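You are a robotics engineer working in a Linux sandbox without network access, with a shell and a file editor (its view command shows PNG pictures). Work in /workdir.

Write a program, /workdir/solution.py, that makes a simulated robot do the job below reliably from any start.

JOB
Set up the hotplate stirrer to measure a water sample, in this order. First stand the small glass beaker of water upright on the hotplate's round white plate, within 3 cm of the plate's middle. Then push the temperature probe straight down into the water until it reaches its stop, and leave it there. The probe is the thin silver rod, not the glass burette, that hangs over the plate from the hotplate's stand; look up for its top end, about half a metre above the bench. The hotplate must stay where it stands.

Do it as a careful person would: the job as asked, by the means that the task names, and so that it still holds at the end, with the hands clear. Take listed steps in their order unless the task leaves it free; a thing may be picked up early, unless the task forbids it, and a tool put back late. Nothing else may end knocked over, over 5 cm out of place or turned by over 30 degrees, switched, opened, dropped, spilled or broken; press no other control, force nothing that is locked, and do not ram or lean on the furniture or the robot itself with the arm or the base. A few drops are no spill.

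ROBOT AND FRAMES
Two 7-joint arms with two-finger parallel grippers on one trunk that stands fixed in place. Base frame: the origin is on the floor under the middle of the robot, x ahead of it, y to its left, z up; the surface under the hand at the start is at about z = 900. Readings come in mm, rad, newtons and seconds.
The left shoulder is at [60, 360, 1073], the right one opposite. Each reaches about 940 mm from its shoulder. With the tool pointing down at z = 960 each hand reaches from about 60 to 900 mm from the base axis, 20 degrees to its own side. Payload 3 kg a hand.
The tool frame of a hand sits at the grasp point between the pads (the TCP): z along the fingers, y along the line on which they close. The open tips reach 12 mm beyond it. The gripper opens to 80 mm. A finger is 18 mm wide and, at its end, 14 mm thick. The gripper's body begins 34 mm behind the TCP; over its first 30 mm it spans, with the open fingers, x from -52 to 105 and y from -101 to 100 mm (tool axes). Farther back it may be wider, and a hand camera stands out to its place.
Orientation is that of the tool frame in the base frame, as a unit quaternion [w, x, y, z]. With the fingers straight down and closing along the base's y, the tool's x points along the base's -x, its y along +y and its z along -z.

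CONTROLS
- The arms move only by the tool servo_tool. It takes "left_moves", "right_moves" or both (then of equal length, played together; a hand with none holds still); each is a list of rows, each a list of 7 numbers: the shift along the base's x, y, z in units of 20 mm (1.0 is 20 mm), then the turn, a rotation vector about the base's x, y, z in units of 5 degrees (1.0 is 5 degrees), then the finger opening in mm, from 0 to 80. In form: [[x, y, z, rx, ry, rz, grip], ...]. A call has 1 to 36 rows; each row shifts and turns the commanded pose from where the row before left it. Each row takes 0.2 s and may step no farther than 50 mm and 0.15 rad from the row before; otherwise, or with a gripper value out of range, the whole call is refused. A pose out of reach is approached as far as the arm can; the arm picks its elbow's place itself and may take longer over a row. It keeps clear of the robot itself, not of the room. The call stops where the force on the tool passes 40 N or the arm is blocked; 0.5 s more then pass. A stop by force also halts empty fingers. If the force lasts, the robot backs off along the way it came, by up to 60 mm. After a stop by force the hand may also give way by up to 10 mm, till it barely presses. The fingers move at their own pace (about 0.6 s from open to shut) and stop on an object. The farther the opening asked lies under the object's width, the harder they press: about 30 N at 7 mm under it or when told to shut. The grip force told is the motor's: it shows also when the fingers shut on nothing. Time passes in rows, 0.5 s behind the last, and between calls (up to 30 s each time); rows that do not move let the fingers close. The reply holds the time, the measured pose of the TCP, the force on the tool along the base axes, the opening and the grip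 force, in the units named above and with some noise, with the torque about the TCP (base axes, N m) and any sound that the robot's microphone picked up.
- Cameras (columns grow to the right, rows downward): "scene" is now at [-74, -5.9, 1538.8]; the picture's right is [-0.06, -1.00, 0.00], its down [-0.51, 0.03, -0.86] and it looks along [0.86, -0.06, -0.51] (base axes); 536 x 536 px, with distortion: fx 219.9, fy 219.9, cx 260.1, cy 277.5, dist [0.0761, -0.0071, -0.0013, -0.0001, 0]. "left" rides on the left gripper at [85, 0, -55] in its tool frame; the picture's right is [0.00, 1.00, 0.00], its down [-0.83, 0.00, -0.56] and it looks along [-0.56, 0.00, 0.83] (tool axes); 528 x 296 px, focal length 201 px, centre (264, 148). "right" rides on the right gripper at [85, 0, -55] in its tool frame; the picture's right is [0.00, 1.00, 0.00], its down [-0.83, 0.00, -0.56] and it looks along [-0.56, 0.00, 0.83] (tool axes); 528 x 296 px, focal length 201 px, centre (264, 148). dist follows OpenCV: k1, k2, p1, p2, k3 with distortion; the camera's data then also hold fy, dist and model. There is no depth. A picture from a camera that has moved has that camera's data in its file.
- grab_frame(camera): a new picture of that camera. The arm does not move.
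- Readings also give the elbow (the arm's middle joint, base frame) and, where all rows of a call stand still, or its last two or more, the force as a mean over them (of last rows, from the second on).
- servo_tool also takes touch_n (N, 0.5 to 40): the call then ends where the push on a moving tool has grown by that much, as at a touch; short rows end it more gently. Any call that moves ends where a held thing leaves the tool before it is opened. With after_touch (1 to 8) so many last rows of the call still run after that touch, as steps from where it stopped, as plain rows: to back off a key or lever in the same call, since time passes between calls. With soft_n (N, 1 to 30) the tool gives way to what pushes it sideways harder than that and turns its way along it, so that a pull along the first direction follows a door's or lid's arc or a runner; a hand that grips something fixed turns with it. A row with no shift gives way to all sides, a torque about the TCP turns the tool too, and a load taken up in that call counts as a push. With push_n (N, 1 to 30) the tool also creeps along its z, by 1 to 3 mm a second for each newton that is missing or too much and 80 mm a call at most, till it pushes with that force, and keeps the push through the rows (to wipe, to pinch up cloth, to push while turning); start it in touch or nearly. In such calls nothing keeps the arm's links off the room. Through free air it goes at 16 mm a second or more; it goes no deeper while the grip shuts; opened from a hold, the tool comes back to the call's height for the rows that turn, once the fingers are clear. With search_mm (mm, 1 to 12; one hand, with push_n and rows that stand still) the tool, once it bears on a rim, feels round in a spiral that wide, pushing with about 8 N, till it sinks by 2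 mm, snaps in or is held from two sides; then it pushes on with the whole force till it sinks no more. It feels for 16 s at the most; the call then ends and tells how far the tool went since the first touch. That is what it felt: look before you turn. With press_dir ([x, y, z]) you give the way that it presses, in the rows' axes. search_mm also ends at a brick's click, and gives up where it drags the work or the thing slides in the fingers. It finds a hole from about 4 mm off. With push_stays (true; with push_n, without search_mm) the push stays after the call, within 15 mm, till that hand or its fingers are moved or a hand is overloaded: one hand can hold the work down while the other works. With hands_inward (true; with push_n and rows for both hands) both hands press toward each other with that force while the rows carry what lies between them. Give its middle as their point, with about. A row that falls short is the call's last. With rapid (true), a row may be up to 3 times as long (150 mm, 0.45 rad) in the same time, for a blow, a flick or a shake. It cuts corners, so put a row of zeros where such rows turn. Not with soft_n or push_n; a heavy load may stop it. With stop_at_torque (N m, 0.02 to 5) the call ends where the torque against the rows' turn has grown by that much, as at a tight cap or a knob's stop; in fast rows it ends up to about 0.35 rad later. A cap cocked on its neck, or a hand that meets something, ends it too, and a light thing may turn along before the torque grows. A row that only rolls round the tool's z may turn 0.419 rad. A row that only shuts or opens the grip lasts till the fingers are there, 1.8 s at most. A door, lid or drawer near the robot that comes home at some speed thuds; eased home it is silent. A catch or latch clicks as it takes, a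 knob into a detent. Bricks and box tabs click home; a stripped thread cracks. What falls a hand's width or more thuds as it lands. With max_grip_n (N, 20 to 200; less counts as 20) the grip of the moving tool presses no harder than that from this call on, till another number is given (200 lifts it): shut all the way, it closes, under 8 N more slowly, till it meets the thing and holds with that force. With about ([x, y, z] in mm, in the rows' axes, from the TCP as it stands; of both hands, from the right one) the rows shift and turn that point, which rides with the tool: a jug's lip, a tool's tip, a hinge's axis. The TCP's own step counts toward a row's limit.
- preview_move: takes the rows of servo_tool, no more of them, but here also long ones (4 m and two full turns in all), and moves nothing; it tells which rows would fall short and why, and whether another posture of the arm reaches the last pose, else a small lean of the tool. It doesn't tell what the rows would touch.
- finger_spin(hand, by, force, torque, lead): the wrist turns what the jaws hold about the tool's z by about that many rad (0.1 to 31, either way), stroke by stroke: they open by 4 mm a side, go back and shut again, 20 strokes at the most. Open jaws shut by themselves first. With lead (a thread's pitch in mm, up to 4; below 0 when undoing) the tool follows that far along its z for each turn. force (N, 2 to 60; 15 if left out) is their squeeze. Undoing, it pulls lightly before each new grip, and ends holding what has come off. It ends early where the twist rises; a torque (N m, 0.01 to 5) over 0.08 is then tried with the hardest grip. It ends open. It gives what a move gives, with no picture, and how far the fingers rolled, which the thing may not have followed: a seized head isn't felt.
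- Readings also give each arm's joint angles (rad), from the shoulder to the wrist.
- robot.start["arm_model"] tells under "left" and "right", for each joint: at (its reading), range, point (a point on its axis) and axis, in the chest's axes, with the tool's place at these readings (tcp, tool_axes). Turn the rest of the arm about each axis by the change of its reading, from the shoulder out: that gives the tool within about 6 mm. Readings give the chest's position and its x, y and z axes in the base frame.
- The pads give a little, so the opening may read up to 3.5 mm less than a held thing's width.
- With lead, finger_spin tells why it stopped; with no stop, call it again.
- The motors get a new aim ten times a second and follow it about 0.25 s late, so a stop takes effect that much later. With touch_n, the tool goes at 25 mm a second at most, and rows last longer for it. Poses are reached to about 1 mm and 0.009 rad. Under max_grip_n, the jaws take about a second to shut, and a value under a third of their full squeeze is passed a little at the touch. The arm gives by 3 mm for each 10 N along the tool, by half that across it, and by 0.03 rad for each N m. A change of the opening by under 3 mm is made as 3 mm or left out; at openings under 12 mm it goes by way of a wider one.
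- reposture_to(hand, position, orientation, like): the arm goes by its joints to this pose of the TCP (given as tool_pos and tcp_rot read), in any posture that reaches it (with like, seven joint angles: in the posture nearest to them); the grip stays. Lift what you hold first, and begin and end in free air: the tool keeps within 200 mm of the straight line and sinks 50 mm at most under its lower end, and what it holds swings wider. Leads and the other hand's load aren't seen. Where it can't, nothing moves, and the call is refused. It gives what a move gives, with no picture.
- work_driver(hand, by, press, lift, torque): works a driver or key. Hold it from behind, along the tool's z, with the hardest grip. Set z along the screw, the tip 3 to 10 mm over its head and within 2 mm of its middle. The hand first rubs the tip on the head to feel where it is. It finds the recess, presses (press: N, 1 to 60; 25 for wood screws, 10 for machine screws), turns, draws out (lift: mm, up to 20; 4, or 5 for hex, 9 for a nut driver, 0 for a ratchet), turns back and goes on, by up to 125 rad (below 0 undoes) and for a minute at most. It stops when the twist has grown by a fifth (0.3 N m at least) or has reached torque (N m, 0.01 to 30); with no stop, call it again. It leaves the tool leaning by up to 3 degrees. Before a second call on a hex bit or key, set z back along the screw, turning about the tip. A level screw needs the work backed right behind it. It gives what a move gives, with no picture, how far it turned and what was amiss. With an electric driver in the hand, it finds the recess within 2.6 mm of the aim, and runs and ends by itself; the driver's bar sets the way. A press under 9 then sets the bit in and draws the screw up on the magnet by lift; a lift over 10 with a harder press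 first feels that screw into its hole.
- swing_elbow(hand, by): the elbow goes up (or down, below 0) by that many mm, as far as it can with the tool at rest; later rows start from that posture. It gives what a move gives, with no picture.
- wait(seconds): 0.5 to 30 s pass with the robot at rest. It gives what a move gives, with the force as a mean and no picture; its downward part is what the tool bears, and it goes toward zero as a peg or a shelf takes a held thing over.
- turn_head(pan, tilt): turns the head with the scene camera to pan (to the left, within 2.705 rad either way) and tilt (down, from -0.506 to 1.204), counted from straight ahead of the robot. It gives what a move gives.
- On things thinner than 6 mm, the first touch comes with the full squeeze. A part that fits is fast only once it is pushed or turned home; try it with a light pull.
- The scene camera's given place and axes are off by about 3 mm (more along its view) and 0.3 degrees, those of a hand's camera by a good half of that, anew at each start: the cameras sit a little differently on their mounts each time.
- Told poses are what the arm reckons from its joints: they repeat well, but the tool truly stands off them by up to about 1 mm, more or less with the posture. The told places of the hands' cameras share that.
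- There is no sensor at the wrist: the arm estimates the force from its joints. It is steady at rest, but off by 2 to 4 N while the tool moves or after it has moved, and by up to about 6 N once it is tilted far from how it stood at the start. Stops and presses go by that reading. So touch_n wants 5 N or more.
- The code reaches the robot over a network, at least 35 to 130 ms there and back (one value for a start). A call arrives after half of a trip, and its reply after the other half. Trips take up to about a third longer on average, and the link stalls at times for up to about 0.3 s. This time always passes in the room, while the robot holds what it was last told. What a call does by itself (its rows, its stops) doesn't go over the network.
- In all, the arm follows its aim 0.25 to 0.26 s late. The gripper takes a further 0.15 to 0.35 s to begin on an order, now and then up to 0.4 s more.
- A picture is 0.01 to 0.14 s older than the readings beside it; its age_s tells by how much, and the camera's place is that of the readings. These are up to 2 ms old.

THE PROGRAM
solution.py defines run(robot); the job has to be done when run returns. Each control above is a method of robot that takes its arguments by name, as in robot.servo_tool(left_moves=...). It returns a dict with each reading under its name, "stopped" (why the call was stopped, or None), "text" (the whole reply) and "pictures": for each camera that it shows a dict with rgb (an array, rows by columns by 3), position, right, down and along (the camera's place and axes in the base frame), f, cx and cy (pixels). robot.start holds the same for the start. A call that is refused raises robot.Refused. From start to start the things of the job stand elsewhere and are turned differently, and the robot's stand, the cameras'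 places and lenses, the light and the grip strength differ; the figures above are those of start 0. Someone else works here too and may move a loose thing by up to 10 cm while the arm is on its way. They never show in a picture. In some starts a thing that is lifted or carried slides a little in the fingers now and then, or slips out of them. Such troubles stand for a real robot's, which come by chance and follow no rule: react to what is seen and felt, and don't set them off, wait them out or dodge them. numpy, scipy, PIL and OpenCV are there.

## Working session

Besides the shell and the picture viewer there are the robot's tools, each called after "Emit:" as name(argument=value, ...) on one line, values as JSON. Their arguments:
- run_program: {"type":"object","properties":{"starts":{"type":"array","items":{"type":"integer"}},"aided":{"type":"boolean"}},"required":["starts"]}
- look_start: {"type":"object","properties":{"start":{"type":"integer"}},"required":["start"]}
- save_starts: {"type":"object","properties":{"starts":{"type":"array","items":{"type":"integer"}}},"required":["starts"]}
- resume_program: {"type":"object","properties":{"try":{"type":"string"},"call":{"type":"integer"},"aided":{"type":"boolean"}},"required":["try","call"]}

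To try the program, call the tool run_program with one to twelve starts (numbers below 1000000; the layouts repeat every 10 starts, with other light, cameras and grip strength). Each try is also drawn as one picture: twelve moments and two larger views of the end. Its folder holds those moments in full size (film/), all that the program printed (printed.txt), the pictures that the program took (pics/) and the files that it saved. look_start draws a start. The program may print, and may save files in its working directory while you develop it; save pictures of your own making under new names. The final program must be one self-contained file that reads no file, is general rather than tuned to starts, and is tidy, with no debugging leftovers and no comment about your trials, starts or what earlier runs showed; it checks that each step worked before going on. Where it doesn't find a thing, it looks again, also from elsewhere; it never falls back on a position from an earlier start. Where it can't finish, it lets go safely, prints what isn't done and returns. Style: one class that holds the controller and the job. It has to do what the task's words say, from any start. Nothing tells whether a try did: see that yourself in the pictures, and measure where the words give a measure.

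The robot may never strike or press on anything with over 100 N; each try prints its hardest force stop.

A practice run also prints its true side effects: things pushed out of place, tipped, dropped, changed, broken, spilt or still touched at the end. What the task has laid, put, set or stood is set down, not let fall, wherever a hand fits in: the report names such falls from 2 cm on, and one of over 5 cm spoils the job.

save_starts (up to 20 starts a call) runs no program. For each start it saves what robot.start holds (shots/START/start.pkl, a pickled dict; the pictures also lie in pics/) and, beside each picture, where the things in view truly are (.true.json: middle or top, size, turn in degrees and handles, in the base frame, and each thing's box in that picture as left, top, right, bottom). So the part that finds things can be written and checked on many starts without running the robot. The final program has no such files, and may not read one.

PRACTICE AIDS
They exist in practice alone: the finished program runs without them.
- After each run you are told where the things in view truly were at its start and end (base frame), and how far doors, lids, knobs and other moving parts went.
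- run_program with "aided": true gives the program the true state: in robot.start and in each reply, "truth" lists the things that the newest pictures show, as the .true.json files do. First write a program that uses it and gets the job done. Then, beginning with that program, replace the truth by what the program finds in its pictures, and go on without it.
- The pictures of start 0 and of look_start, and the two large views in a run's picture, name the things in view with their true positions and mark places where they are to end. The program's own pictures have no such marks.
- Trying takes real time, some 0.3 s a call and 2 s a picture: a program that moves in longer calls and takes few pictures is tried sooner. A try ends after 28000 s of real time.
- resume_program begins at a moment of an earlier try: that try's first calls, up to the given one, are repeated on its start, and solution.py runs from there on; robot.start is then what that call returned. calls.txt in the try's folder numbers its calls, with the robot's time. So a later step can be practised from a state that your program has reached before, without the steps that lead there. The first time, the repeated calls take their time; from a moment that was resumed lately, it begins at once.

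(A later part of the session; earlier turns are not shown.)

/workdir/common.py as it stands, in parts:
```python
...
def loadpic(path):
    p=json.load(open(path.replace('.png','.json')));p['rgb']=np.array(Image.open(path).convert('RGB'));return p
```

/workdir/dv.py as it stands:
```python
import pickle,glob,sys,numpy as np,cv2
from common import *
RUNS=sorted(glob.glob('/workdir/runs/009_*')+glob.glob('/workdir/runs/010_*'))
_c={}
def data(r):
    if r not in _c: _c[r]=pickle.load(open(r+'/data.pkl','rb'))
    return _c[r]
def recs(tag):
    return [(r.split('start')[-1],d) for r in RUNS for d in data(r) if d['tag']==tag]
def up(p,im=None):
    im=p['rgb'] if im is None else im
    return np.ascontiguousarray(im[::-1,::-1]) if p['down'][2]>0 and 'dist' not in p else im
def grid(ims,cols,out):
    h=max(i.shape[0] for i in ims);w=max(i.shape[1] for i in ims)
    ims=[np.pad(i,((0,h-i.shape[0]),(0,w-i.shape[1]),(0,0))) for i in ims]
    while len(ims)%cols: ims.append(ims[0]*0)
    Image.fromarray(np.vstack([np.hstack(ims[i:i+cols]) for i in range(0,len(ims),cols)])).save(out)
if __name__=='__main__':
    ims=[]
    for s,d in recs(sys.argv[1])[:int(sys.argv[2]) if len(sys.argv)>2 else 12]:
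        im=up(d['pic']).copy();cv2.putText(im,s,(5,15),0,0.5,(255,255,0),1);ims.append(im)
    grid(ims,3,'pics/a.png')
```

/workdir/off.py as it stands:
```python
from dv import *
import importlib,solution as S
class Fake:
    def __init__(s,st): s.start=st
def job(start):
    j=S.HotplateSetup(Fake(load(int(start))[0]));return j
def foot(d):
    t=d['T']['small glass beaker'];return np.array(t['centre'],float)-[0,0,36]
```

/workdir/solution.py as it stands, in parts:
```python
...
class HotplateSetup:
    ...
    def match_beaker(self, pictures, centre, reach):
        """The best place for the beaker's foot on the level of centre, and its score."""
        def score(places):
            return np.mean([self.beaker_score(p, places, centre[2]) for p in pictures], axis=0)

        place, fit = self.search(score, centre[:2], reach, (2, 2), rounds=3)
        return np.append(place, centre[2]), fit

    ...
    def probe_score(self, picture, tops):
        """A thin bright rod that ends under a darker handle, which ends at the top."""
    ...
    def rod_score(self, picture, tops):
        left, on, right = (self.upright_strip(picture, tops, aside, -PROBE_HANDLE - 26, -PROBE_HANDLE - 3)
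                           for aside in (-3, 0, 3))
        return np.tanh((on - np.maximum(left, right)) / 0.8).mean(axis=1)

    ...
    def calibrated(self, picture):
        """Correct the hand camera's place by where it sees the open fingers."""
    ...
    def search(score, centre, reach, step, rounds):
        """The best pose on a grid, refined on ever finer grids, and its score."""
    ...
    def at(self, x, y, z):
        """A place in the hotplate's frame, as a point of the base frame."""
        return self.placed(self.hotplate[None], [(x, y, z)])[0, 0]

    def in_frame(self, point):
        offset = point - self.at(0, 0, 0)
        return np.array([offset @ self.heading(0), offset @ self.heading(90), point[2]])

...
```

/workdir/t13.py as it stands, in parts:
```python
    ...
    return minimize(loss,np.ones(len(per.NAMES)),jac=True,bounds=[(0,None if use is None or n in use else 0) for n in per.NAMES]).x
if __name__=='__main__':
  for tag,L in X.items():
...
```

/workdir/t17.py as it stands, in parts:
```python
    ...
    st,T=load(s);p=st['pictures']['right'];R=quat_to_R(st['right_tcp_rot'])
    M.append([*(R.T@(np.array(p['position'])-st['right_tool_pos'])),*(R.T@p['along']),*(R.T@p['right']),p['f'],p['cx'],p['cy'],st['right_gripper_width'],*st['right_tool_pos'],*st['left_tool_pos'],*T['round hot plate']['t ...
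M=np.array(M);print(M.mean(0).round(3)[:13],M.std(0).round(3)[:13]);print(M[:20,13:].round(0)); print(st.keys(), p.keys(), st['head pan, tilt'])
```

```bash
cd /workdir && cat > rep.py <<'EOF'
import glob,sys,re,json,os
from off import *
LAY={0:(613,-79),1:(813,21),2:(613,21),3:(663,21),4:(663,71),5:(613,21),6:(713,21),7:(713,-179),8:(663,71),9:(663,71)}
def replay(run):
    s=int(run.split('start')[-1]);j=job(0);j.camera_errors=[]
    j.hotplate=np.array([*LAY[s%10],0.])+[0,0.5,0]
    out=[]
    for f in sorted(glob.glob(run+'/pics/*_right.png')):
        p=j.calibrated(loadpic(f));c=j.in_frame(p['position']);pitch=-np.degrees(np.arcsin(p['along'][2]))
        kind='start' if '000_' in f else 'probe' if pitch<10 else 'hover' if c[2]<1100 else 'plate' if pitch<50 else 'bench'
        out.append((kind,f,p))
    return j,out
if __name__=='__main__':
  for run in sys.argv[1:]:
    j,L=replay(run);o=[]
    for kind,f,p in L:
        if kind=='probe':
            t=j.at(*S.PROBE_TOP)[None];v=t[0]-p['position']
            o.append('%d°:%.2f/%.2f'%(np.degrees(np.arctan2(v[1],v[0])),j.rod_score(p,t)[0],j.probe_score(p,t)[0]))
        elif kind=='plate': o.append('P%.2f'%j.match_beaker([p],j.at(0,0,983),(56,56))[1])
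        elif kind=='bench': f0,v=j.match_beaker([p],j.at(-260,0,900),(90,140));o.append('B%.2f'%v)
        elif kind=='hover': o.append('H%.2f'%j.match_beaker([p],f0,(10,10))[1])
    print(run[-12:],*o)
EOF
python3 rep.py runs/011* runs/012*; tail -22 runs/012_start109/calls.txt | tr '\n' ';'
```

```text
011_start100 B0.61 B0.61 B0.71 H0.53 P0.66 P0.70 P0.55 P0.66 53°:0.94/0.95 69°:0.40/0.66 67°:-0.03/-0.02 P0.53 P0.62
011_start101 B0.61 B0.59 B0.73 H0.60 P0.60 P0.70 P0.54 P0.54 54°:0.90/0.92 64°:0.67/0.79 66°:-0.08/0.20 P0.51 P0.51
012_start102 B0.65 B0.66 B0.72 H0.54 P0.64 P0.75 P0.50 P0.62 54°:0.97/0.96 70°:0.91/0.93 68°:-0.02/0.10 P0.52 P0.54
012_start103 B0.62 B0.61 B0.61 H0.59 P0.46 P0.62 P0.37 P0.43 53°:0.89/0.91 70°:0.83/0.88 68°:-0.21/-0.13 P0.42 P0.39
012_start104 B0.65 B0.62 B0.69 H0.64 P0.56 P0.69 P0.54 P0.56 54°:0.70/0.83 69°:0.86/0.91 68°:-0.06/-0.02 P0.54 P0.54
012_start105 B0.53 B0.61 B0.64 H0.64 P0.56 P0.71 P0.42 P0.39 53°:0.98/0.98 69°:0.82/0.89 67°:-0.08/0.05 P0.40 P0.39
012_start106 B0.67 B0.65 B0.73 H0.55 P0.56 P0.67 P0.35 P0.42 54°:0.70/0.71 69°:0.88/0.84 67°:-0.03/0.04 P0.35 P0.44
012_start107 B0.60 B0.70 B0.72 H0.59 P0.50 P0.66 P0.33 P0.52 54°:0.92/0.95 70°:0.90/0.94 68°:-0.37/-0.11 P0.32 P0.45
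012_start108 B0.57 B0.61 B0.64 H0.55 P0.54 P0.76 P0.50 P0.60 53°:0.93/0.96 69°:0.58/0.76 67°:-0.39/-0.28 P0.42 P0.54
012_start109 B0.56 B0.49 B0.65 H0.56 P0.41 P0.64 P0.24 P0.46 P0.30 52°:0.86/0.90 68°:0.43/0.67 67°:-0.45/-0.44 52°:-0.37/-0.27 68°:-0.51/-0.07 59°:-0.07/-0.12 74°:-0.33/0.10
40 59.9 s grab_frame;41 61.3 s servo_tool;42 61.4 s grab_frame;43 61.6 s preview_move;44 62.8 s servo_tool;45 64.4 s servo_tool;46 71.5 s servo_tool;47 72.5 s servo_tool;48 73.3 s servo_tool;49 74.8 s servo_tool;50 76.0 s servo_tool;51 76.1 s grab_frame;52 77.3 s servo_tool;53 77.3 s grab_frame;54 78.8 s servo_tool;55 78.8 s grab_frame;56 80.7 s servo_tool;57 80.8 s grab_frame;58 82.0 s servo_tool;59 82.3 s grab_frame;60 83.8 s servo_tool;61 86.3 s servo_tool;
```

```bash
cd /workdir && cat -n solution.py
```

```text
     1	"""Stand the beaker of water on the hotplate, then push the temperature probe down into it.
     2	
     3	The right hand does the job and measures with its own camera. Lengths are in mm, angles in degrees.
     4	Places are given in the hotplate's frame: x from its panel toward its back, y to the left, both
     5	counted from the middle of the round plate; z is the height above the floor.
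     6	"""
     7	import cv2
     8	import numpy as np
     9	from scipy.spatial.transform import Rotation
    10	
    11	BENCH_Z = 900.0
    12	
    13	# The hotplate and its stand.
    14	PLATE_Z = BENCH_Z + 83
    15	PANEL_BOX = (-148.3, -100.0, -77.5, 80.3)  # x from, x to, y from, y to
    16	DISPLAY_BOX = (-164.0, -152.6, 2.6, 72.0)
    17	PANEL_SPLIT_Y = 14.5  # red to the left of it, green to the right
    18	KNOB_X, HEAT_KNOB_Y, STIR_KNOB_Y = -130.0, 48.0, -18.0
    19	PROBE_TOP = (16.5, 11.0, PLATE_Z + 456)  # top of the handle, probe raised
    20	PROBE_HANDLE = 36.0
    21	PROBE_TRAVEL = 108.0
    22	
    23	# The beaker.
    24	RIM_RADIUS, RIM_HEIGHT = 25.7, 69.5
    25	WATER_RADIUS, WATER_HEIGHT = 23.5, 40.5
    26	GRASP_HEIGHT, GRASP_PITCH = 54.0, 50.0
    27	HELD_WIDTH = (43.0, 57.0)
    28	
    29	# The burette hangs too low for the hand to carry the beaker under the probe. So the beaker is
    30	# set down short of it and slid the rest of the way with the fingertips.
    31	SET_DOWN_AT = (-28.0, 5.0, PLATE_Z)
    32	BEAKER_GOAL = (12.0, 8.0, PLATE_Z)
    33	SLIDE_OPENING, SLIDE_REACH = 20.0, 37.0  # the reach runs from the TCP to the beaker's axis
    34	
    35	# The hand, in its tool frame.
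    36	OPEN = 80.0
    37	BODY_HALF_WIDTH = 102.0
    38	PUSH_POINT = (9.0, -45.0, 12.0)  # underside of the right fingertip
    39	FINGER_FACE_X = 9.0
    40	FINGER_EDGES = (  # outline of a finger's side face, as (distance from its pad's face, z)
    41	    ((9.0, -5.0), (9.0, 10.3)), ((5.0, 9.1), (14.0, 9.9)), ((14.2, 10.3), (14.2, -5.0)),
    42	    ((15.1, -5.1), (26.2, -21.4)), ((26.6, -21.5), (26.6, -27.0)), ((17.8, -21.1), (7.5, -5.8)))
    43	
    44	# Least scores at which a thing counts as seen.
    45	PANEL_SEEN, OUTLINE_SEEN, FINGERS_SEEN, BEAKER_SEEN, PROBE_SEEN = 0.6, 0.45, 0.4, 0.32, 0.7
    46	
    47	
    48	class HotplateSetup:
    49	    """Moves the right arm, finds the things in the pictures and does the job."""
    50	
    51	    def __init__(self, robot):
    52	        self.robot = robot
    53	        self.reading = robot.start
    54	        self.opening = OPEN
    55	        self.hotplate = None  # x and y of the plate's middle in the base frame, and the yaw
    56	        self.camera_errors = []
    57	        picture = robot.start["pictures"]["right"]
    58	        self.mount_point = self.rotation.T @ (picture["position"] - self.position)
    59	        self.mount_axes = self.camera_axes(picture) @ self.rotation
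    60	        self.calibrated(picture)
    61	
    62	    # ------------------------------------------------------------------ the job
    63	
    64	    def run(self):
    65	        steps = [("stand the beaker on the plate", self.place_beaker),
    66	                 ("push the probe down into the water", self.lower_probe)]
    67	        try:
    68	            self.find_hotplate()
    69	            while steps:
    70	                steps[0][1]()
    71	                steps.pop(0)
    72	            print("Done: the beaker stands on the plate and the probe is down at its stop.")
    73	        except (RuntimeError, self.robot.Refused) as trouble:
    74	            print(f"Not done: {'; '.join(name for name, _ in steps)} ({trouble}).")
    75	        try:
    76	            self.withdraw()
    77	        except (RuntimeError, self.robot.Refused) as trouble:
    78	            print(f"The hand could not be drawn clear ({trouble}).")
    79	
    80	    def place_beaker(self):
    81	        for _ in range(6):
    82	            found = self.beaker_on_bench()
    83	            if found and not self.fetch_beaker(*found):
    84	                continue
    85	            if self.centre_beaker():
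    86	                return
    87	            if not found:
    88	                raise RuntimeError("no upright beaker of water is to be seen")
    89	        raise RuntimeError("the beaker could not be brought to the plate")
    90	
    91	    def fetch_beaker(self, foot, yaw):
    92	        """Carry the beaker to the plate. False if it was missed, or lost on the way."""
    93	        foot = self.grasp_beaker(foot, yaw)
    94	        if foot is None:
    95	            return False
    96	        x, y, _ = SET_DOWN_AT
    97	        lane_x = min(self.in_frame(foot)[0], -200)
    98	        route = [([foot[0], foot[1], PLATE_Z + 22], yaw), (self.at(lane_x, y, PLATE_Z + 22), 0),
    99	                 (self.at(x - 45, y, PLATE_Z + 22), 0), (self.at(x, y, PLATE_Z + 10), 0)]
   100	        for leg, waypoint in enumerate(route):
   101	            arrived = self.try_move(*self.grasp_pose(*waypoint), step=20)
   102	            if not self.holding():
   103	                print("The beaker slipped out of the fingers.")
   104	                self.let_go()
   105	                return False
   106	            if not arrived:
   107	                for earlier in reversed(route[:leg]):
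   108	                    self.try_move(*self.grasp_pose(*earlier), step=15)
   109	                self.set_down(foot, yaw)
   110	                return False
   111	        self.set_down(self.at(*SET_DOWN_AT), 0)
   112	        return True
   113	
   114	    def grasp_beaker(self, foot, yaw):
   115	        """Look once more from just above the rim, then grip. Gives the beaker's place, or None."""
   116	        hover = foot - 25 * self.heading(yaw) + [0, 0, 97]
   117	        self.move(hover + [0, 0, 60], self.attitude(yaw, 85))
   118	        self.move(hover, self.attitude(yaw, 80), step=25)
   119	        foot, score = self.match_beaker([self.look()], foot, (10, 10))
   120	        if score < BEAKER_SEEN:
   121	            print("The beaker is no longer where it was.")
   122	        elif self.try_move(*self.grasp_pose(foot, yaw), step=8, touch_n=8):
   123	            self.grip(0, max_grip_n=25)
   124	            if self.holding():
   125	                return foot
   126	            print("The fingers did not close on the beaker.")
   127	        self.grip(OPEN)
   128	        self.move(hover, self.attitude(yaw, 80), step=20)
   129	        self.move(hover + [0, 0, 130])
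   130	        return None
   131	
   132	    def set_down(self, foot, yaw):
   133	        position, rotation = self.grasp_pose(foot, yaw)
   134	        self.press_down(position, rotation, beyond=8, force=5)
   135	        self.let_go()
   136	
   137	    def let_go(self):
   138	        self.grip(OPEN)
   139	        self.move(self.position - 70 * self.rotation[:, 2], step=15)
   140	        self.move([*self.position[:2], BENCH_Z + 240], step=30)
   141	
   142	    def centre_beaker(self):
   143	        """Slide the beaker under the probe. False if it does not stand on the plate."""
   144	        for slides_left in range(3, -1, -1):
   145	            foot = self.beaker_on_plate()
   146	            if foot is None:
   147	                return False
   148	            way = np.subtract(BEAKER_GOAL, self.in_frame(foot))
   149	            yaw = np.clip(np.degrees(np.arctan2(way[1], way[0])), -35, 60)
   150	            length = (self.at(*BEAKER_GOAL) - foot) @ self.heading(yaw)
   151	            if length < 7 or not slides_left:
   152	                break
   153	            self.slide_beaker(foot, yaw, length)
   154	        self.check_beaker(foot)
   155	        return True
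   156	
   157	    def slide_beaker(self, foot, yaw, length):
   158	        ahead, rotation = self.heading(yaw), self.attitude(yaw, GRASP_PITCH)
   159	        contact = foot - SLIDE_REACH * ahead + [0, 0, 20]
   160	        self.grip(SLIDE_OPENING)
   161	        self.move(contact - 25 * ahead + [0, 0, 60], rotation)
   162	        self.move(contact - 15 * ahead, rotation, step=15)
   163	        self.try_move(contact + length * ahead, rotation, step=3, touch_n=8)
   164	        self.move(contact - 15 * ahead, rotation, step=15)
   165	        self.move(contact - 40 * ahead + [0, 0, 60], rotation)
   166	        self.grip(OPEN)
   167	
   168	    def check_beaker(self, foot):
   169	        place = self.in_frame(foot)[:2]
   170	        off_middle, off_probe = np.linalg.norm(place), np.linalg.norm(place - PROBE_TOP[:2])
   171	        print(f"The beaker stands {off_middle:.0f} mm from the plate's middle "
   172	              f"and {off_probe:.0f} mm from the probe's line.")
   173	        if off_middle > 27 or off_probe > WATER_RADIUS - 6:
   174	            raise RuntimeError("the beaker does not stand under the probe")
   175	
   176	    def lower_probe(self):
   177	        self.move(self.at(-200, -50, PLATE_Z + 330))
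   178	        for _ in range(3):
   179	            if self.push_probe():
   180	                break
   181	        else:
   182	            raise RuntimeError("the probe did not reach its stop")
   183	        self.move(self.at(-200, -50, PLATE_Z + 330), self.attitude(0, 76))
   184	        foot = self.beaker_on_plate()
   185	        if foot is None:
   186	            raise RuntimeError("the beaker is no longer to be seen on the plate")
   187	        self.check_beaker(foot)
   188	
   189	    def push_probe(self):
   190	        """Press the handle down with one fingertip, the burette between the open fingers."""
   191	        top = self.find_probe()
   192	        yaw, rotation = self.push_attitude(top)
   193	        ahead = self.heading(yaw)
   194	        contact = top + ahead - rotation @ PUSH_POINT
   195	        above = contact + [0, 0, 10]
   196	        self.move(above - 60 * ahead, rotation)
   197	        self.move(above, rotation, step=15)
   198	        if np.linalg.norm(self.position - above) > 1:
   199	            self.move(above, rotation)
   200	        stop = contact - [0, 0, PROBE_TRAVEL]
   201	        touched = self.press_down(stop, rotation, beyond=10, force=10)
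   202	        stroke = contact[2] - self.position[2]
   203	        self.move(self.position + [0, 0, 20], step=10)
   204	        self.move(self.position - 100 * ahead, step=25)
   205	        gone = self.rod_score(self.probe_view(68), top[None])[0] < PROBE_SEEN / 2
   206	        print(f"The finger went {stroke:.0f} mm down from the probe's top.")
   207	        return touched and gone and stroke > PROBE_TRAVEL - 5
   208	
   209	    def push_attitude(self, top):
   210	        """The first way of holding the hand, best clearance first, that reaches the whole stroke."""
   211	        for yaw, pitch in ((68, 8), (64, 4), (60, 0), (60, 15), (78, 15)):
   212	            rotation = self.attitude(yaw, pitch)
   213	            above = top - rotation @ PUSH_POINT + [0, 0, 10]
   214	            rows = self.rows(above, rotation) + [[0, 0, -PROBE_TRAVEL / 20 - 1, 0, 0, 0, OPEN]]
   215	            if "fall short" not in self.robot.preview_move(right_moves=rows)["text"]:
   216	                return yaw, rotation
   217	        raise RuntimeError("the probe is out of reach")
   218	
   219	    def withdraw(self):
   220	        """End with open, empty fingers, well in front of the stand and above the bench's things."""
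   221	        if self.hotplate is None:
   222	            return
   223	        if self.holding():
   224	            self.press_down([*self.position[:2], BENCH_Z + GRASP_HEIGHT], self.rotation, 8, 5)
   225	            self.let_go()
   226	        self.move(self.position - 60 * self.rotation[:, 2] * [1, 1, 0] + [0, 0, 30], step=20)
   227	        self.move(self.at(-280, self.in_frame(self.position)[1], BENCH_Z + 380))
   228	
   229	    # ------------------------------------------------------------------ finding the things
   230	
   231	    def find_hotplate(self):
   232	        """Spot the panel with the head's camera, then measure with the hand's."""
   233	        picture = self.robot.start["pictures"]["scene"]
   234	        for pan, tilt in ((0, 0.55), (0.45, 0.6), (-0.45, 0.6), (0, 0.9), (None, None)):
   235	            pose, score = self.match_panel(self.layers(picture), (720, 0, 0), (330, 560, 30))
   236	            if score > PANEL_SEEN and self.measure_hotplate(pose):
   237	                return
   238	            if pan is not None:
   239	                self.robot.turn_head(pan=pan, tilt=tilt)
   240	                picture = self.robot.grab_frame(camera="scene")["pictures"]["scene"]
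   241	        raise RuntimeError("the hotplate is not to be seen")
   242	
   243	    def measure_hotplate(self, pose):
   244	        self.hotplate = pose
   245	        x, y, _ = self.in_frame(self.position)
   246	        self.move(self.at(min(x, -210), y, BENCH_Z + 400))
   247	        for camera, pitch in (((-275, 0), 70), ((-290, -50), 60), ((-290, 50), 60)):
   248	            picture = self.view((*camera, BENCH_Z + 350), 0, pitch)
   249	            pose, score = self.match_panel(picture, self.hotplate, (45, 45, 10))
   250	            pose, fit = self.search(lambda poses: self.outline_score(picture, poses),
   251	                                    pose, (9, 12, 5), (1, 1, 1), rounds=4)
   252	            if score > PANEL_SEEN and fit > OUTLINE_SEEN:
   253	                self.hotplate = pose
   254	                print(f"The plate's middle is at x {pose[0]:.0f}, y {pose[1]:.0f}.")
   255	                return True
   256	        return False
   257	
   258	    def beaker_on_bench(self):
   259	        """The beaker's foot, as two views agree on it, and the yaw to grasp it with; or None."""
   260	        for x, y in ((-290, 0), (-290, 0), (-330, 120), (-330, -100), (-240, 0)):
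   261	            overhead = self.view((x, y, BENCH_Z + 350), 0, 74)
   262	            foot, score = self.match_beaker([overhead], self.at(-270, y, BENCH_Z), (170, 260))
   263	            if score < BEAKER_SEEN:
   264	                continue
   265	            x, y, _ = self.in_frame(foot)
   266	            slanted = self.view((min(x - 110, -280), y, BENCH_Z + 320), 0, 66)
   267	            if self.match_beaker([slanted], foot, (6, 6))[1] > BEAKER_SEEN:
   268	                foot, _ = self.match_beaker([overhead, slanted], foot, (6, 6))
   269	                return foot, self.clearest_yaw(overhead, foot)
   270	        return None
   271	
   272	    def beaker_on_plate(self):
   273	        pictures = []
   274	        for yaw, distance, height in ((0, 200, 205), (25, 205, 235), (-20, 215, 225), (0, 240, 190)):
   275	            camera = -distance * self.heading(yaw - self.hotplate[2]) + [0, 0, PLATE_Z + height]
   276	            pictures.append(self.view(camera, yaw, 45))
   277	            if len(pictures) > 1:
   278	                foot, score = self.match_beaker(pictures[-2:], self.at(0, 0, PLATE_Z), (56, 56))
< truncated lines 280-353 >
...(looks - np.mean(looks, axis=0))
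   353	        looks /= np.linalg.norm(looks, axis=0)
   354	
   355	        def score(poses):
   356	            pixels, total = self.project(picture, self.placed(poses, points)), 0
   357	            for layer, look, noise in zip(("light", "red"), looks.T, (0.1, 0.06)):
   358	                seen = self.sample(picture[layer], pixels)
   359	                seen -= seen.mean(axis=1, keepdims=True)
   360	                total += seen @ look / np.sqrt((seen ** 2 + noise ** 2).sum(axis=1)) / 2
   361	            return total
   362	
   363	        return self.search(score, centre, reach, (9, 9, 10), rounds=5)
   364	
   365	    def outline_score(self, picture, poses):
   366	        """How well the edges of the plate, the panel and the display lie on the picture's."""
   367	        dark_inside = [self.arc(68.2, PLATE_Z - 13, 240, 120, 24)]
   368	        for x0, x1, y0, y1 in (PANEL_BOX, DISPLAY_BOX):
   369	            corners = np.array([(x, y, self.panel_z(x)) for x, y in
   370	                                ((x0, y0), (x1, y0), (x1, y1), (x0, y1), (x0, y0))])
   371	            dark_inside += [self.line(a, b, 6) for a, b in zip(corners, corners[1:])]
   372	        steps = []
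   373	        for curve in dark_inside:
   374	            left, _, right = self.across(picture, "light", self.placed(poses, curve), 1)
   375	            steps.append(right - left)
   376	        back = self.arc(68, PLATE_Z, -110, 110, 20)
   377	        left, _, right = self.across(picture, "light", self.placed(poses, back), 1)
   378	        return np.tanh(np.hstack(steps + [np.abs(right - left)])).mean(axis=1)
   379	
   380	    def match_beaker(self, pictures, centre, reach):
   381	        """The best place for the beaker's foot on the level of centre, and its score."""
   382	        def score(places):
   383	            return np.mean([self.beaker_score(p, places, centre[2]) for p in pictures], axis=0)
   384	
   385	        place, fit = self.search(score, centre[:2], reach, (2, 2), rounds=3)
   386	        return np.append(place, centre[2]), fit
   387	
   388	    def beaker_score(self, picture, places, z):
   389	        """The rim is a dark line; the water's surface is darker and bluer than what is round it."""
   390	        to_camera = picture["position"][:2] - places
   391	        poses = np.column_stack([places, np.degrees(np.arctan2(to_camera[:, 1], to_camera[:, 0]))])
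   392	
   393	        def cue(layer, radius, height, span, gap):
   394	            curve = self.placed(poses, self.arc(radius, z + height, *span, 16))
   395	            return self.across(picture, layer, curve, gap)
   396	
   397	        near, far, cues = (-78, 78), (105, 255), []
   398	        for span, weight in (((-100, 100), 0.35), (far, 0.07)):
   399	            inside, on, outside = cue("light", RIM_RADIUS, RIM_HEIGHT, span, 2)
   400	            cues.append(weight * np.tanh(((inside + outside) / 2 - abs(inside - outside) / 4 - on) / 0.13))
   401	        for layer, height, span, gap, contrast, weight in (
   402	                ("light", WATER_HEIGHT, near, 1.5, -0.15, 0.17),
   403	                ("light", WATER_HEIGHT, far, 1.5, -0.15, 0.16),
   404	                ("blue", WATER_HEIGHT, far, 2.5, 0.06, 0.11),
   405	                ("light", 1.5, near, 2, 0.1, 0.08),
   406	                ("blue", 1.5, near, 3, 0.06, 0.06)):
   407	            inside, _, outside = cue(layer, WATER_RADIUS, height, span, gap)
   408	            cues.append(weight * np.tanh((inside - outside) / contrast))
   409	        return np.sum(cues, axis=0).mean(axis=1)
   410	
   411	    def probe_score(self, picture, tops):
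   412	        """A thin bright rod that ends under a darker handle, which ends at the top."""
   413	        def strip(aside, low, high):
   414	            return self.upright_strip(picture, tops, aside, low, high)
   415	
   416	        foot = -PROBE_HANDLE
   417	        handle = np.minimum(strip(0, foot + 2, foot + 6), strip(1.5, foot + 2, foot + 6))
   418	        rod_ends = np.tanh((strip(0, foot - 6, foot - 2) - handle) / 0.6)
   419	        handle_ends = np.tanh(sum(abs(strip(a, -5, -1.5) - strip(a, 5, 1.5)) for a in (-3, 0, 3)) / 1.2)
   420	        return 0.55 * self.rod_score(picture, tops) + (0.25 * rod_ends + 0.2 * handle_ends).mean(axis=1)
   421	
   422	    def rod_score(self, picture, tops):
   423	        left, on, right = (self.upright_strip(picture, tops, aside, -PROBE_HANDLE - 26, -PROBE_HANDLE - 3)
   424	                           for aside in (-3, 0, 3))
   425	        return np.tanh((on - np.maximum(left, right)) / 0.8).mean(axis=1)
   426	
   427	    def upright_strip(self, picture, tops, aside, low, high):
   428	        right = np.cross(tops - picture["position"], [0, 0, 1])
   429	        feet = tops + aside * right / np.linalg.norm(right, axis=1, keepdims=True)
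   430	        points = feet[:, None] + np.linspace((0, 0, low), (0, 0, high), 6)
   431	        return self.sample(picture["light"], self.project(picture, points))
   432	
   433	    def calibrated(self, picture):
   434	        """Correct the hand camera's place by where it sees the open fingers."""
   435	        picture = self.layers(picture)
   436	        rotation = self.camera_axes(picture).T @ self.mount_axes
   437	        tcp = picture["position"] - rotation @ self.mount_point
   438	        edges = [tcp + self.line(*[(FINGER_FACE_X, side * (OPEN / 2 + y), z) for y, z in edge], 6) @ rotation.T
   439	                 for side in (1, -1) for edge in FINGER_EDGES]
   440	
   441	        def score(shifts):
   442	            sides = [self.across(picture, "light", edge + (shifts @ rotation.T)[:, None], 1) for edge in edges]
   443	            return np.mean([np.tanh(abs(left - right) / 0.6) for left, _, right in sides], axis=(0, 2))
   444	
   445	        if self.reading["right_gripper_width"] > OPEN - 1:
   446	            shift, fit = self.search(score, (0, 0, 0), (6, 6, 7), (1, 1, 1), rounds=4)
   447	            if fit > FINGERS_SEEN:
   448	                self.camera_errors.append(shift)
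   449	        if self.camera_errors:
   450	            picture["position"] = picture["position"] - rotation @ np.median(self.camera_errors, axis=0)
   451	        return picture
   452	
   453	    # ------------------------------------------------------------------ pictures and geometry
   454	
   455	    @staticmethod
   456	    def layers(picture):
   457	        """The picture with its log brightness, redness and blueness, which the light changes little."""
   458	        rgb = cv2.GaussianBlur(np.float32(picture["rgb"]), (0, 0), 0.6) + 8
   459	        red, green, blue = cv2.split(np.log(rgb))
   460	        return dict(picture, position=np.array(picture["position"], float),
   461	                    light=np.log(rgb.mean(axis=2)), red=red - green, blue=blue - red)
   462	
   463	    @staticmethod
   464	    def camera_axes(picture):
   465	        return np.array([picture["right"], picture["down"], picture["along"]])
   466	
   467	    def project(self, picture, points):
   468	        seen = np.float32(points - picture["position"]) @ np.float32(self.camera_axes(picture).T)
   469	        x, y = (np.clip(seen[..., i] / np.maximum(seen[..., 2], 1), -2, 2) for i in (0, 1))
   470	        if picture.get("dist") is not None:
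   471	            k1, k2, p1, p2, k3 = picture["dist"]
   472	            r2 = np.minimum(x * x + y * y, 4)
   473	            gain = 1 + r2 * (k1 + r2 * (k2 + r2 * k3))
   474	            x, y = (x * gain + 2 * p1 * x * y + p2 * (r2 + 2 * x * x),
   475	                    y * gain + 2 * p2 * x * y + p1 * (r2 + 2 * y * y))
   476	        column, row = picture["f"] * x + picture["cx"], picture.get("fy", picture["f"]) * y + picture["cy"]
   477	        return np.float32(np.stack([column, row], axis=-1) - 0.5)
   478	
   479	    @staticmethod
   480	    def sample(layer, pixels):
   481	        return cv2.remap(layer, pixels, None, cv2.INTER_LINEAR, borderMode=cv2.BORDER_REPLICATE)
   482	
   483	    def across(self, picture, layer, curves, gap):
   484	        """A layer's values gap pixels to the left of, on and gap pixels to the right of each curve."""
   485	        pixels = self.project(picture, curves)
   486	        normal = np.gradient(pixels, axis=1)[..., ::-1] * np.float32([1, -1])
   487	        normal *= gap / (np.linalg.norm(normal, axis=-1, keepdims=True) + 1e-6)
   488	        return [self.sample(picture[layer], pixels + side * normal) for side in (1, 0, -1)]
   489	
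   490	    @staticmethod
   491	    def search(score, centre, reach, step, rounds):
   492	        """The best pose on a grid, refined on ever finer grids, and its score."""
   493	        best, reach, step = (np.array(v, float) for v in (centre, reach, step))
   494	        for _ in range(rounds):
   495	            ticks = [c + s * np.arange(-round(r / s), round(r / s) + 1) for c, r, s in zip(best, reach, step)]
   496	            poses = np.stack(np.meshgrid(*ticks), axis=-1).reshape(-1, len(best))
   497	            scores = np.concatenate([score(poses[i:i + 4000]) for i in range(0, len(poses), 4000)])
   498	            best, reach, step = poses[scores.argmax()], np.minimum(reach, 2 * step), step / 2
   499	        return best, float(scores.max())
   500	
   501	    @staticmethod
   502	    def placed(poses, points):
   503	        """The points, once for each pose (x, y, yaw)."""
   504	        x, y, z = np.transpose(points)
   505	        cos, sin = np.cos(np.radians(poses[:, 2:])), np.sin(np.radians(poses[:, 2:]))
   506	        return np.stack(np.broadcast_arrays(poses[:, :1] + cos * x - sin * y,
   507	                                            poses[:, 1:2] + sin * x + cos * y, z), axis=-1)
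   508	
   509	    @staticmethod
   510	    def arc(radius, z, start, end, count):
   511	        angles = np.radians(np.linspace(start, end, count))
   512	        return np.column_stack([radius * np.cos(angles), radius * np.sin(angles), np.full(count, z)])
   513	
   514	    @staticmethod
   515	    def line(start, end, count):
   516	        return np.linspace(start, end, count + 2)[1:-1]
   517	
   518	    @staticmethod
   519	    def panel_z(x):
   520	        return BENCH_Z + min(28 + 0.525 * (x + 158), 60)
   521	
   522	    def at(self, x, y, z):
   523	        """A place in the hotplate's frame, as a point of the base frame."""
   524	        return self.placed(self.hotplate[None], [(x, y, z)])[0, 0]
   525	
   526	    def in_frame(self, point):
   527	        offset = point - self.at(0, 0, 0)
   528	        return np.array([offset @ self.heading(0), offset @ self.heading(90), point[2]])
   529	
   530	    def heading(self, yaw):
   531	        angle = np.radians(yaw + self.hotplate[2])
   532	        return np.array([np.cos(angle), np.sin(angle), 0])
   533	
   534	    def attitude(self, yaw, pitch):
   535	        """The tool's axes with the fingers pointing along yaw, pitch below level, camera underneath."""
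   536	        fingers = np.cos(np.radians(pitch)) * self.heading(yaw) - [0, 0, np.sin(np.radians(pitch))]
   537	        closing = self.heading(yaw + 90)
   538	        return np.column_stack([np.cross(closing, fingers), closing, fingers])
   539	
   540	    def grasp_pose(self, foot, yaw):
   541	        rotation = self.attitude(yaw, GRASP_PITCH)
   542	        return np.add(foot, [0, 0, GRASP_HEIGHT]) - 3 * rotation[:, 2], rotation
   543	
   544	    # ------------------------------------------------------------------ the controller
   545	
   546	    @property
   547	    def position(self):
   548	        return np.array(self.reading["right_tool_pos"], float)
   549	
   550	    @property
   551	    def rotation(self):
   552	        return Rotation.from_quat(np.roll(self.reading["right_tcp_rot"], -1)).as_matrix()
   553	
   554	    def holding(self):
   555	        return self.opening == 0 and HELD_WIDTH[0] < self.reading["right_gripper_width"] < HELD_WIDTH[1]
   556	
   557	    def rows(self, position, rotation, step=40):
   558	        shift = position - self.position
   559	        turn = Rotation.from_matrix(rotation @ self.rotation.T).as_rotvec()
   560	        count = int(np.ceil(max(np.linalg.norm(shift) / step, np.linalg.norm(turn) / 0.12, 1)))
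   561	        return [[*(shift / count / 20).tolist(), *(np.degrees(turn) / count / 5).tolist(), self.opening]] * count
   562	
   563	    def servo(self, position, rotation, step=40, **options):
   564	        """Go in a straight line toward a pose. Gives why the robot stopped early, or None."""
   565	        rows = self.rows(position, rotation, step)
   566	        for first in range(0, len(rows), 36):
   567	            self.reading = self.robot.servo_tool(right_moves=rows[first:first + 36], **options)
   568	            if self.reading["stopped"]:
   569	                break
   570	        return self.reading["stopped"]
   571	
   572	    def try_move(self, position, rotation, **options):
   573	        return not self.servo(position, rotation, **options) and np.linalg.norm(self.position - position) < 6
   574	
   575	    def move(self, position, rotation=None, **options):
   576	        rotation = self.rotation if rotation is None else rotation
   577	        if not self.try_move(position, rotation, **options):
   578	            if self.reading["stopped"] or not self.try_move(position, rotation, **options):
   579	                raise RuntimeError(self.reading["stopped"] or "a pose is out of reach")
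   580	
   581	    def press_down(self, expected, rotation, beyond, force):
   582	        """Go down to a touch near the expected place; an earlier touch counts once it repeats."""
   583	        for _ in range(4):
   584	            height = self.position[2]
   585	            if not self.servo(np.subtract(expected, [0, 0, beyond]), rotation, step=4, touch_n=force):
   586	                return False
   587	            if self.position[2] < expected[2] + 2 or self.position[2] > height - 3:
   588	                break
   589	        return True
   590	
   591	    def grip(self, opening, **options):
   592	        self.opening = opening
   593	        self.reading = self.robot.servo_tool(right_moves=[[0] * 6 + [opening]] * 5, **options)
   594	
   595	    def view(self, camera, yaw, pitch):
   596	        """A picture from about this place in the hotplate's frame, looking along yaw and pitch."""
   597	        tilt = np.degrees(np.arccos(self.mount_axes[2, 2]))
   598	        rotation = self.attitude(yaw, pitch + tilt)
   599	        stopped = self.servo(self.at(*camera) - rotation @ self.mount_point, rotation)
   600	        if stopped:
   601	            raise RuntimeError(stopped)
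   602	        return self.look()
   603	
   604	    def look(self):
   605	        return self.calibrated(self.robot.grab_frame(camera="right")["pictures"]["right"])
   606	
   607	
   608	def run(robot):
   609	    HotplateSetup(robot).run()
```

```bash
cd /workdir && ls runs | tail -30 && cat rep.py && cat off.py
```

```text
008_start1
008_start2
008_start3
008_start4
008_start5
008_start6
009_start1
009_start4
010_start2
010_start20
010_start3
010_start37
010_start45
010_start48
010_start5
010_start53
010_start6
010_start7
010_start8
010_start9
011_start100
011_start101
012_start102
012_start103
012_start104
012_start105
012_start106
012_start107
012_start108
012_start109
import glob,sys,re,json,os
from off import *
LAY={0:(613,-79),1:(813,21),2:(613,21),3:(663,21),4:(663,71),5:(613,21),6:(713,21),7:(713,-179),8:(663,71),9:(663,71)}
def replay(run):
    s=int(run.split('start')[-1]);j=job(0);j.camera_errors=[]
    j.hotplate=np.array([*LAY[s%10],0.])+[0,0.5,0]
    out=[]
    for f in sorted(glob.glob(run+'/pics/*_right.png')):
        p=j.calibrated(loadpic(f));c=j.in_frame(p['position']);pitch=-np.degrees(np.arcsin(p['along'][2]))
        kind='start' if '000_' in f else 'probe' if pitch<10 else 'hover' if c[2]<1100 else 'plate' if pitch<50 else 'bench'
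        out.append((kind,f,p))
    return j,out
if __name__=='__main__':
  for run in sys.argv[1:]:
    j,L=replay(run);o=[]
    for kind,f,p in L:
        if kind=='probe':
            t=j.at(*S.PROBE_TOP)[None];v=t[0]-p['position']
            o.append('%d°:%.2f/%.2f'%(np.degrees(np.arctan2(v[1],v[0])),j.rod_score(p,t)[0],j.probe_score(p,t)[0]))
        elif kind=='plate': o.append('P%.2f'%j.match_beaker([p],j.at(0,0,983),(56,56))[1])
        elif kind=='bench': f0,v=j.match_beaker([p],j.at(-260,0,900),(90,140));o.append('B%.2f'%v)
        elif kind=='hover': o.append('H%.2f'%j.match_beaker([p],f0,(10,10))[1])
    print(run[-12:],*o)
from dv import *
import importlib,solution as S
class Fake:
    def __init__(s,st): s.start=st
def job(start):
    j=S.HotplateSetup(Fake(load(int(start))[0]));return j
def foot(d):
    t=d['T']['small glass beaker'];return np.array(t['centre'],float)-[0,0,36]
```

```bash
cd /workdir && sed -n 272,356p solution.py; cat runs/012_start109/printed.txt; cat runs/012_start109/calls.txt | cut -c1-220; ls runs/012_start109 runs/012_start109/pics
```

```text
    def beaker_on_plate(self):
        pictures = []
        for yaw, distance, height in ((0, 200, 205), (25, 205, 235), (-20, 215, 225), (0, 240, 190)):
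            camera = -distance * self.heading(yaw - self.hotplate[2]) + [0, 0, PLATE_Z + height]
            pictures.append(self.view(camera, yaw, 45))
            if len(pictures) > 1:
                foot, score = self.match_beaker(pictures[-2:], self.at(0, 0, PLATE_Z), (56, 56))
                if score > BEAKER_SEEN:
                    return foot
        return None

    def find_probe(self):
        """The top of the probe's handle, from two views past the burette."""
        expected, pictures = self.at(*PROBE_TOP), []

        def score(tops):
            stray = np.sum((tops - expected)[:, :2] ** 2, axis=1)
            return np.mean([self.probe_score(p, tops) for p in pictures[-2:]], axis=0) - 0.004 * stray

        for yaw in (54, 70, 60, 76):
            pictures.append(self.probe_view(yaw))
            if len(pictures) > 1:
                top, fit = self.search(score, expected, (9, 9, 16), (1, 1, 2), rounds=3)
                if fit > PROBE_SEEN:
                    return top
        raise RuntimeError("the raised probe is not to be seen")

    def probe_view(self, yaw):
        camera = PROBE_TOP - 195 * self.heading(yaw - self.hotplate[2]) - [0, 0, 40]
        return self.view(camera, yaw, -8)

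    def clearest_yaw(self, picture, foot):
        """The least turn that keeps the gripper's wide body off a bulky thing beside the beaker.

        Seen from above, the bare bench is plain and whatever stands on it is full of detail.
        """
        detail = cv2.cornerMinEigenVal(cv2.GaussianBlur(picture["light"], (0, 0), 1), 7)
        detail = np.sqrt(np.abs(detail))
        busy = np.float32(detail > 0.016 + np.percentile(detail, 30))
        beaker_x, beaker_y, _ = self.in_frame(foot)
        x, y = np.meshgrid(beaker_x + np.arange(-200, 201, 4), beaker_y + np.arange(-240, 241, 4))
        cells = self.placed(self.hotplate[None], [(*cell, BENCH_Z + 65) for cell in zip(x.flat, y.flat)])
        cells = cells.reshape(*x.shape, 3)
        off_hotplate = (x < -190) | (np.abs(y) > 100)
        disc = np.float32(cv2.getStructuringElement(cv2.MORPH_ELLIPSE, (29, 29)))
        bulk = cv2.filter2D(self.sample(busy, self.project(picture, cells)) * off_hotplate, -1,
                            disc / disc.sum(), borderType=cv2.BORDER_CONSTANT)
        if bulk.max() < 0.65:
            return 0.0
        thing = cells.reshape(-1, 3)[bulk.argmax()] - foot

        def merit(yaw):
            ahead, aside = thing @ self.heading(yaw), abs(thing @ self.heading(yaw + 90))
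            gap = np.hypot(max(ahead + 5, -120 - ahead, 0), max(aside - BODY_HALF_WIDTH, 0))
            return min(gap, 70) - 0.1 * abs(yaw)

        return max(np.arange(-60.0, 61, 5), key=merit)

    # ------------------------------------------------------------------ models of the things

    def match_panel(self, picture, centre, reach):
        """Correlate the brightness and redness of the hotplate's front with the picture."""
        points, looks = [], []
        for y in range(-70, 71, 10):
            for x in (-88, -104, -114, -124, -134, -144, -158, -170):
                z, look = self.panel_z(x), (0, 0)
                from_knob = min(np.hypot(x - KNOB_X, y - k) for k in (HEAT_KNOB_Y, STIR_KNOB_Y))
                if from_knob < 13:
                    z, look = z + 12, (-0.1, 0.7) if y > PANEL_SPLIT_Y else (0, 0)
                elif from_knob < 20:
                    continue
                elif PANEL_BOX[0] < x < PANEL_BOX[1]:
                    look = (-0.3, 0.25) if y > PANEL_SPLIT_Y else (-0.45, -0.15)
                elif DISPLAY_BOX[0] < x < DISPLAY_BOX[1] and y > DISPLAY_BOX[2]:
                    look = (-1.6, 0.1)
                points.append((x, y, z))
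                looks.append(look)
        for radius, drop, light in ((52, 0, 0), (67, 6, 0.2), (66, 19, -0.9)):
            points += list(self.arc(radius, PLATE_Z - drop, 130, 230, 6))
            looks += [(light, 0)] * 6
        looks = np.float32(looks - np.mean(looks, axis=0))
        looks /= np.linalg.norm(looks, axis=0)

        def score(poses):
            pixels, total = self.project(picture, self.placed(poses, points)), 0
The plate's middle is at x 661, y 71.
The beaker stands 16 mm from the plate's middle and 4 mm from the probe's line.
The finger went 112 mm down from the probe's top.
Not done: push the probe down into the water (the raised probe is not to be seen).
1 1.9 s servo_tool
2 5.6 s servo_tool
3 5.7 s grab_frame
4 6.9 s servo_tool
5 7.0 s grab_frame
6 9.1 s servo_tool
7 9.2 s grab_frame
8 10.7 s servo_tool
9 11.8 s servo_tool
10 11.9 s grab_frame
11 15.2 s servo_tool
12 17.8 s servo_tool
13 19.6 s servo_tool
14 20.4 s servo_tool
15 22.9 s servo_tool
16 24.1 s servo_tool
17 25.7 s servo_tool
18 27.7 s servo_tool
19 29.3 s servo_tool
20 30.2 s servo_tool
21 31.8 s servo_tool
22 31.9 s grab_frame
23 33.5 s servo_tool
24 33.6 s grab_frame
25 36.9 s servo_tool
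26 38.7 s servo_tool
27 40.3 s servo_tool
28 44.6 s servo_tool
29 46.0 s servo_tool
30 47.0 s servo_tool
31 49.4 s servo_tool
32 51.1 s servo_tool
33 51.1 s grab_frame
34 52.6 s servo_tool
35 52.6 s grab_frame
36 54.9 s servo_tool
37 55.0 s grab_frame
38 56.7 s servo_tool
39 59.9 s servo_tool
40 59.9 s grab_frame
41 61.3 s servo_tool
42 61.4 s grab_frame
43 61.6 s preview_move
44 62.8 s servo_tool
45 64.4 s servo_tool
46 71.5 s servo_tool
47 72.5 s servo_tool
48 73.3 s servo_tool
49 74.8 s servo_tool
50 76.0 s servo_tool
51 76.1 s grab_frame
52 77.3 s servo_tool
53 77.3 s grab_frame
54 78.8 s servo_tool
55 78.8 s grab_frame
56 80.7 s servo_tool
57 80.8 s grab_frame
58 82.0 s servo_tool
59 82.3 s grab_frame
60 83.8 s servo_tool
61 86.3 s servo_tool
runs/012_start109:
calls.txt
film
film.png
pics
printed.txt
solution.py

runs/012_start109/pics:
000_left.json
000_left.png
000_right.json
000_right.png
000_scene.json
000_scene.png
004_right.json
004_right.png
006_right.json
006_right.png
008_right.json
008_right.png
012_right.json
012_right.png
027_right.json
027_right.png
029_right.json
029_right.png
041_right.json
041_right.png
043_right.json
043_right.png
045_right.json
045_right.png
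049_right.json
049_right.png
051_right.json
051_right.png
062_right.json
062_right.png
065_right.json
065_right.png
067_right.json
067_right.png
069_right.json
069_right.png
071_right.json
071_right.png
```

```bash
cd /workdir && cp solution.py dev/v1_solution.py && cat > t21.py <<'E'
import sys,re
from rep import *
for run in sys.argv[1:]:
    j,L=replay(run)
    txt=open(run+'/printed.txt').read()
    x,y=map(float,re.search(r'at x (\S+), y (\S+)\.',txt).groups())
    true=j.at(*S.PROBE_TOP)
    j.hotplate=np.array([x,y,0.])
    pics=[p for k,f,p in L if k=='probe'][:2]
    expected=j.at(*S.PROBE_TOP)
    def score(tops):
        stray = np.sum((tops - expected)[:, :2] ** 2, axis=1)
        return np.mean([j.probe_score(p, tops) for p in pics], axis=0) - 0.004 * stray
    top,fit=j.search(score, expected, (9, 9, 16), (1, 1, 2), rounds=3)
    print(run[-12:],(top-true).round(1),round(fit,2),re.search(r'went (\d+)',txt).group(1))
E
python3 t21.py runs/011* runs/012*
```

```text
011_start100 [-1.2 -0.2  1. ] 0.92 110
011_start101 [ 0.8 -0.5  1.5] 0.94 110
012_start102 [0.8 0.5 1. ] 0.96 110
012_start103 [-0.2  0.2  1.5] 0.92 110
012_start104 [-0.5  1.   0.5] 0.97 110
012_start105 [-0.5 -1.5  0. ] 0.93 110
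012_start106 [-0.5 -0.5 -1.5] 0.79 108
012_start107 [-0.2  0.   0.5] 0.95 111
012_start108 [-1.2 -0.8  0.5] 0.95 110
012_start109 [-1.5 -1.8  2. ] 0.83 112
```

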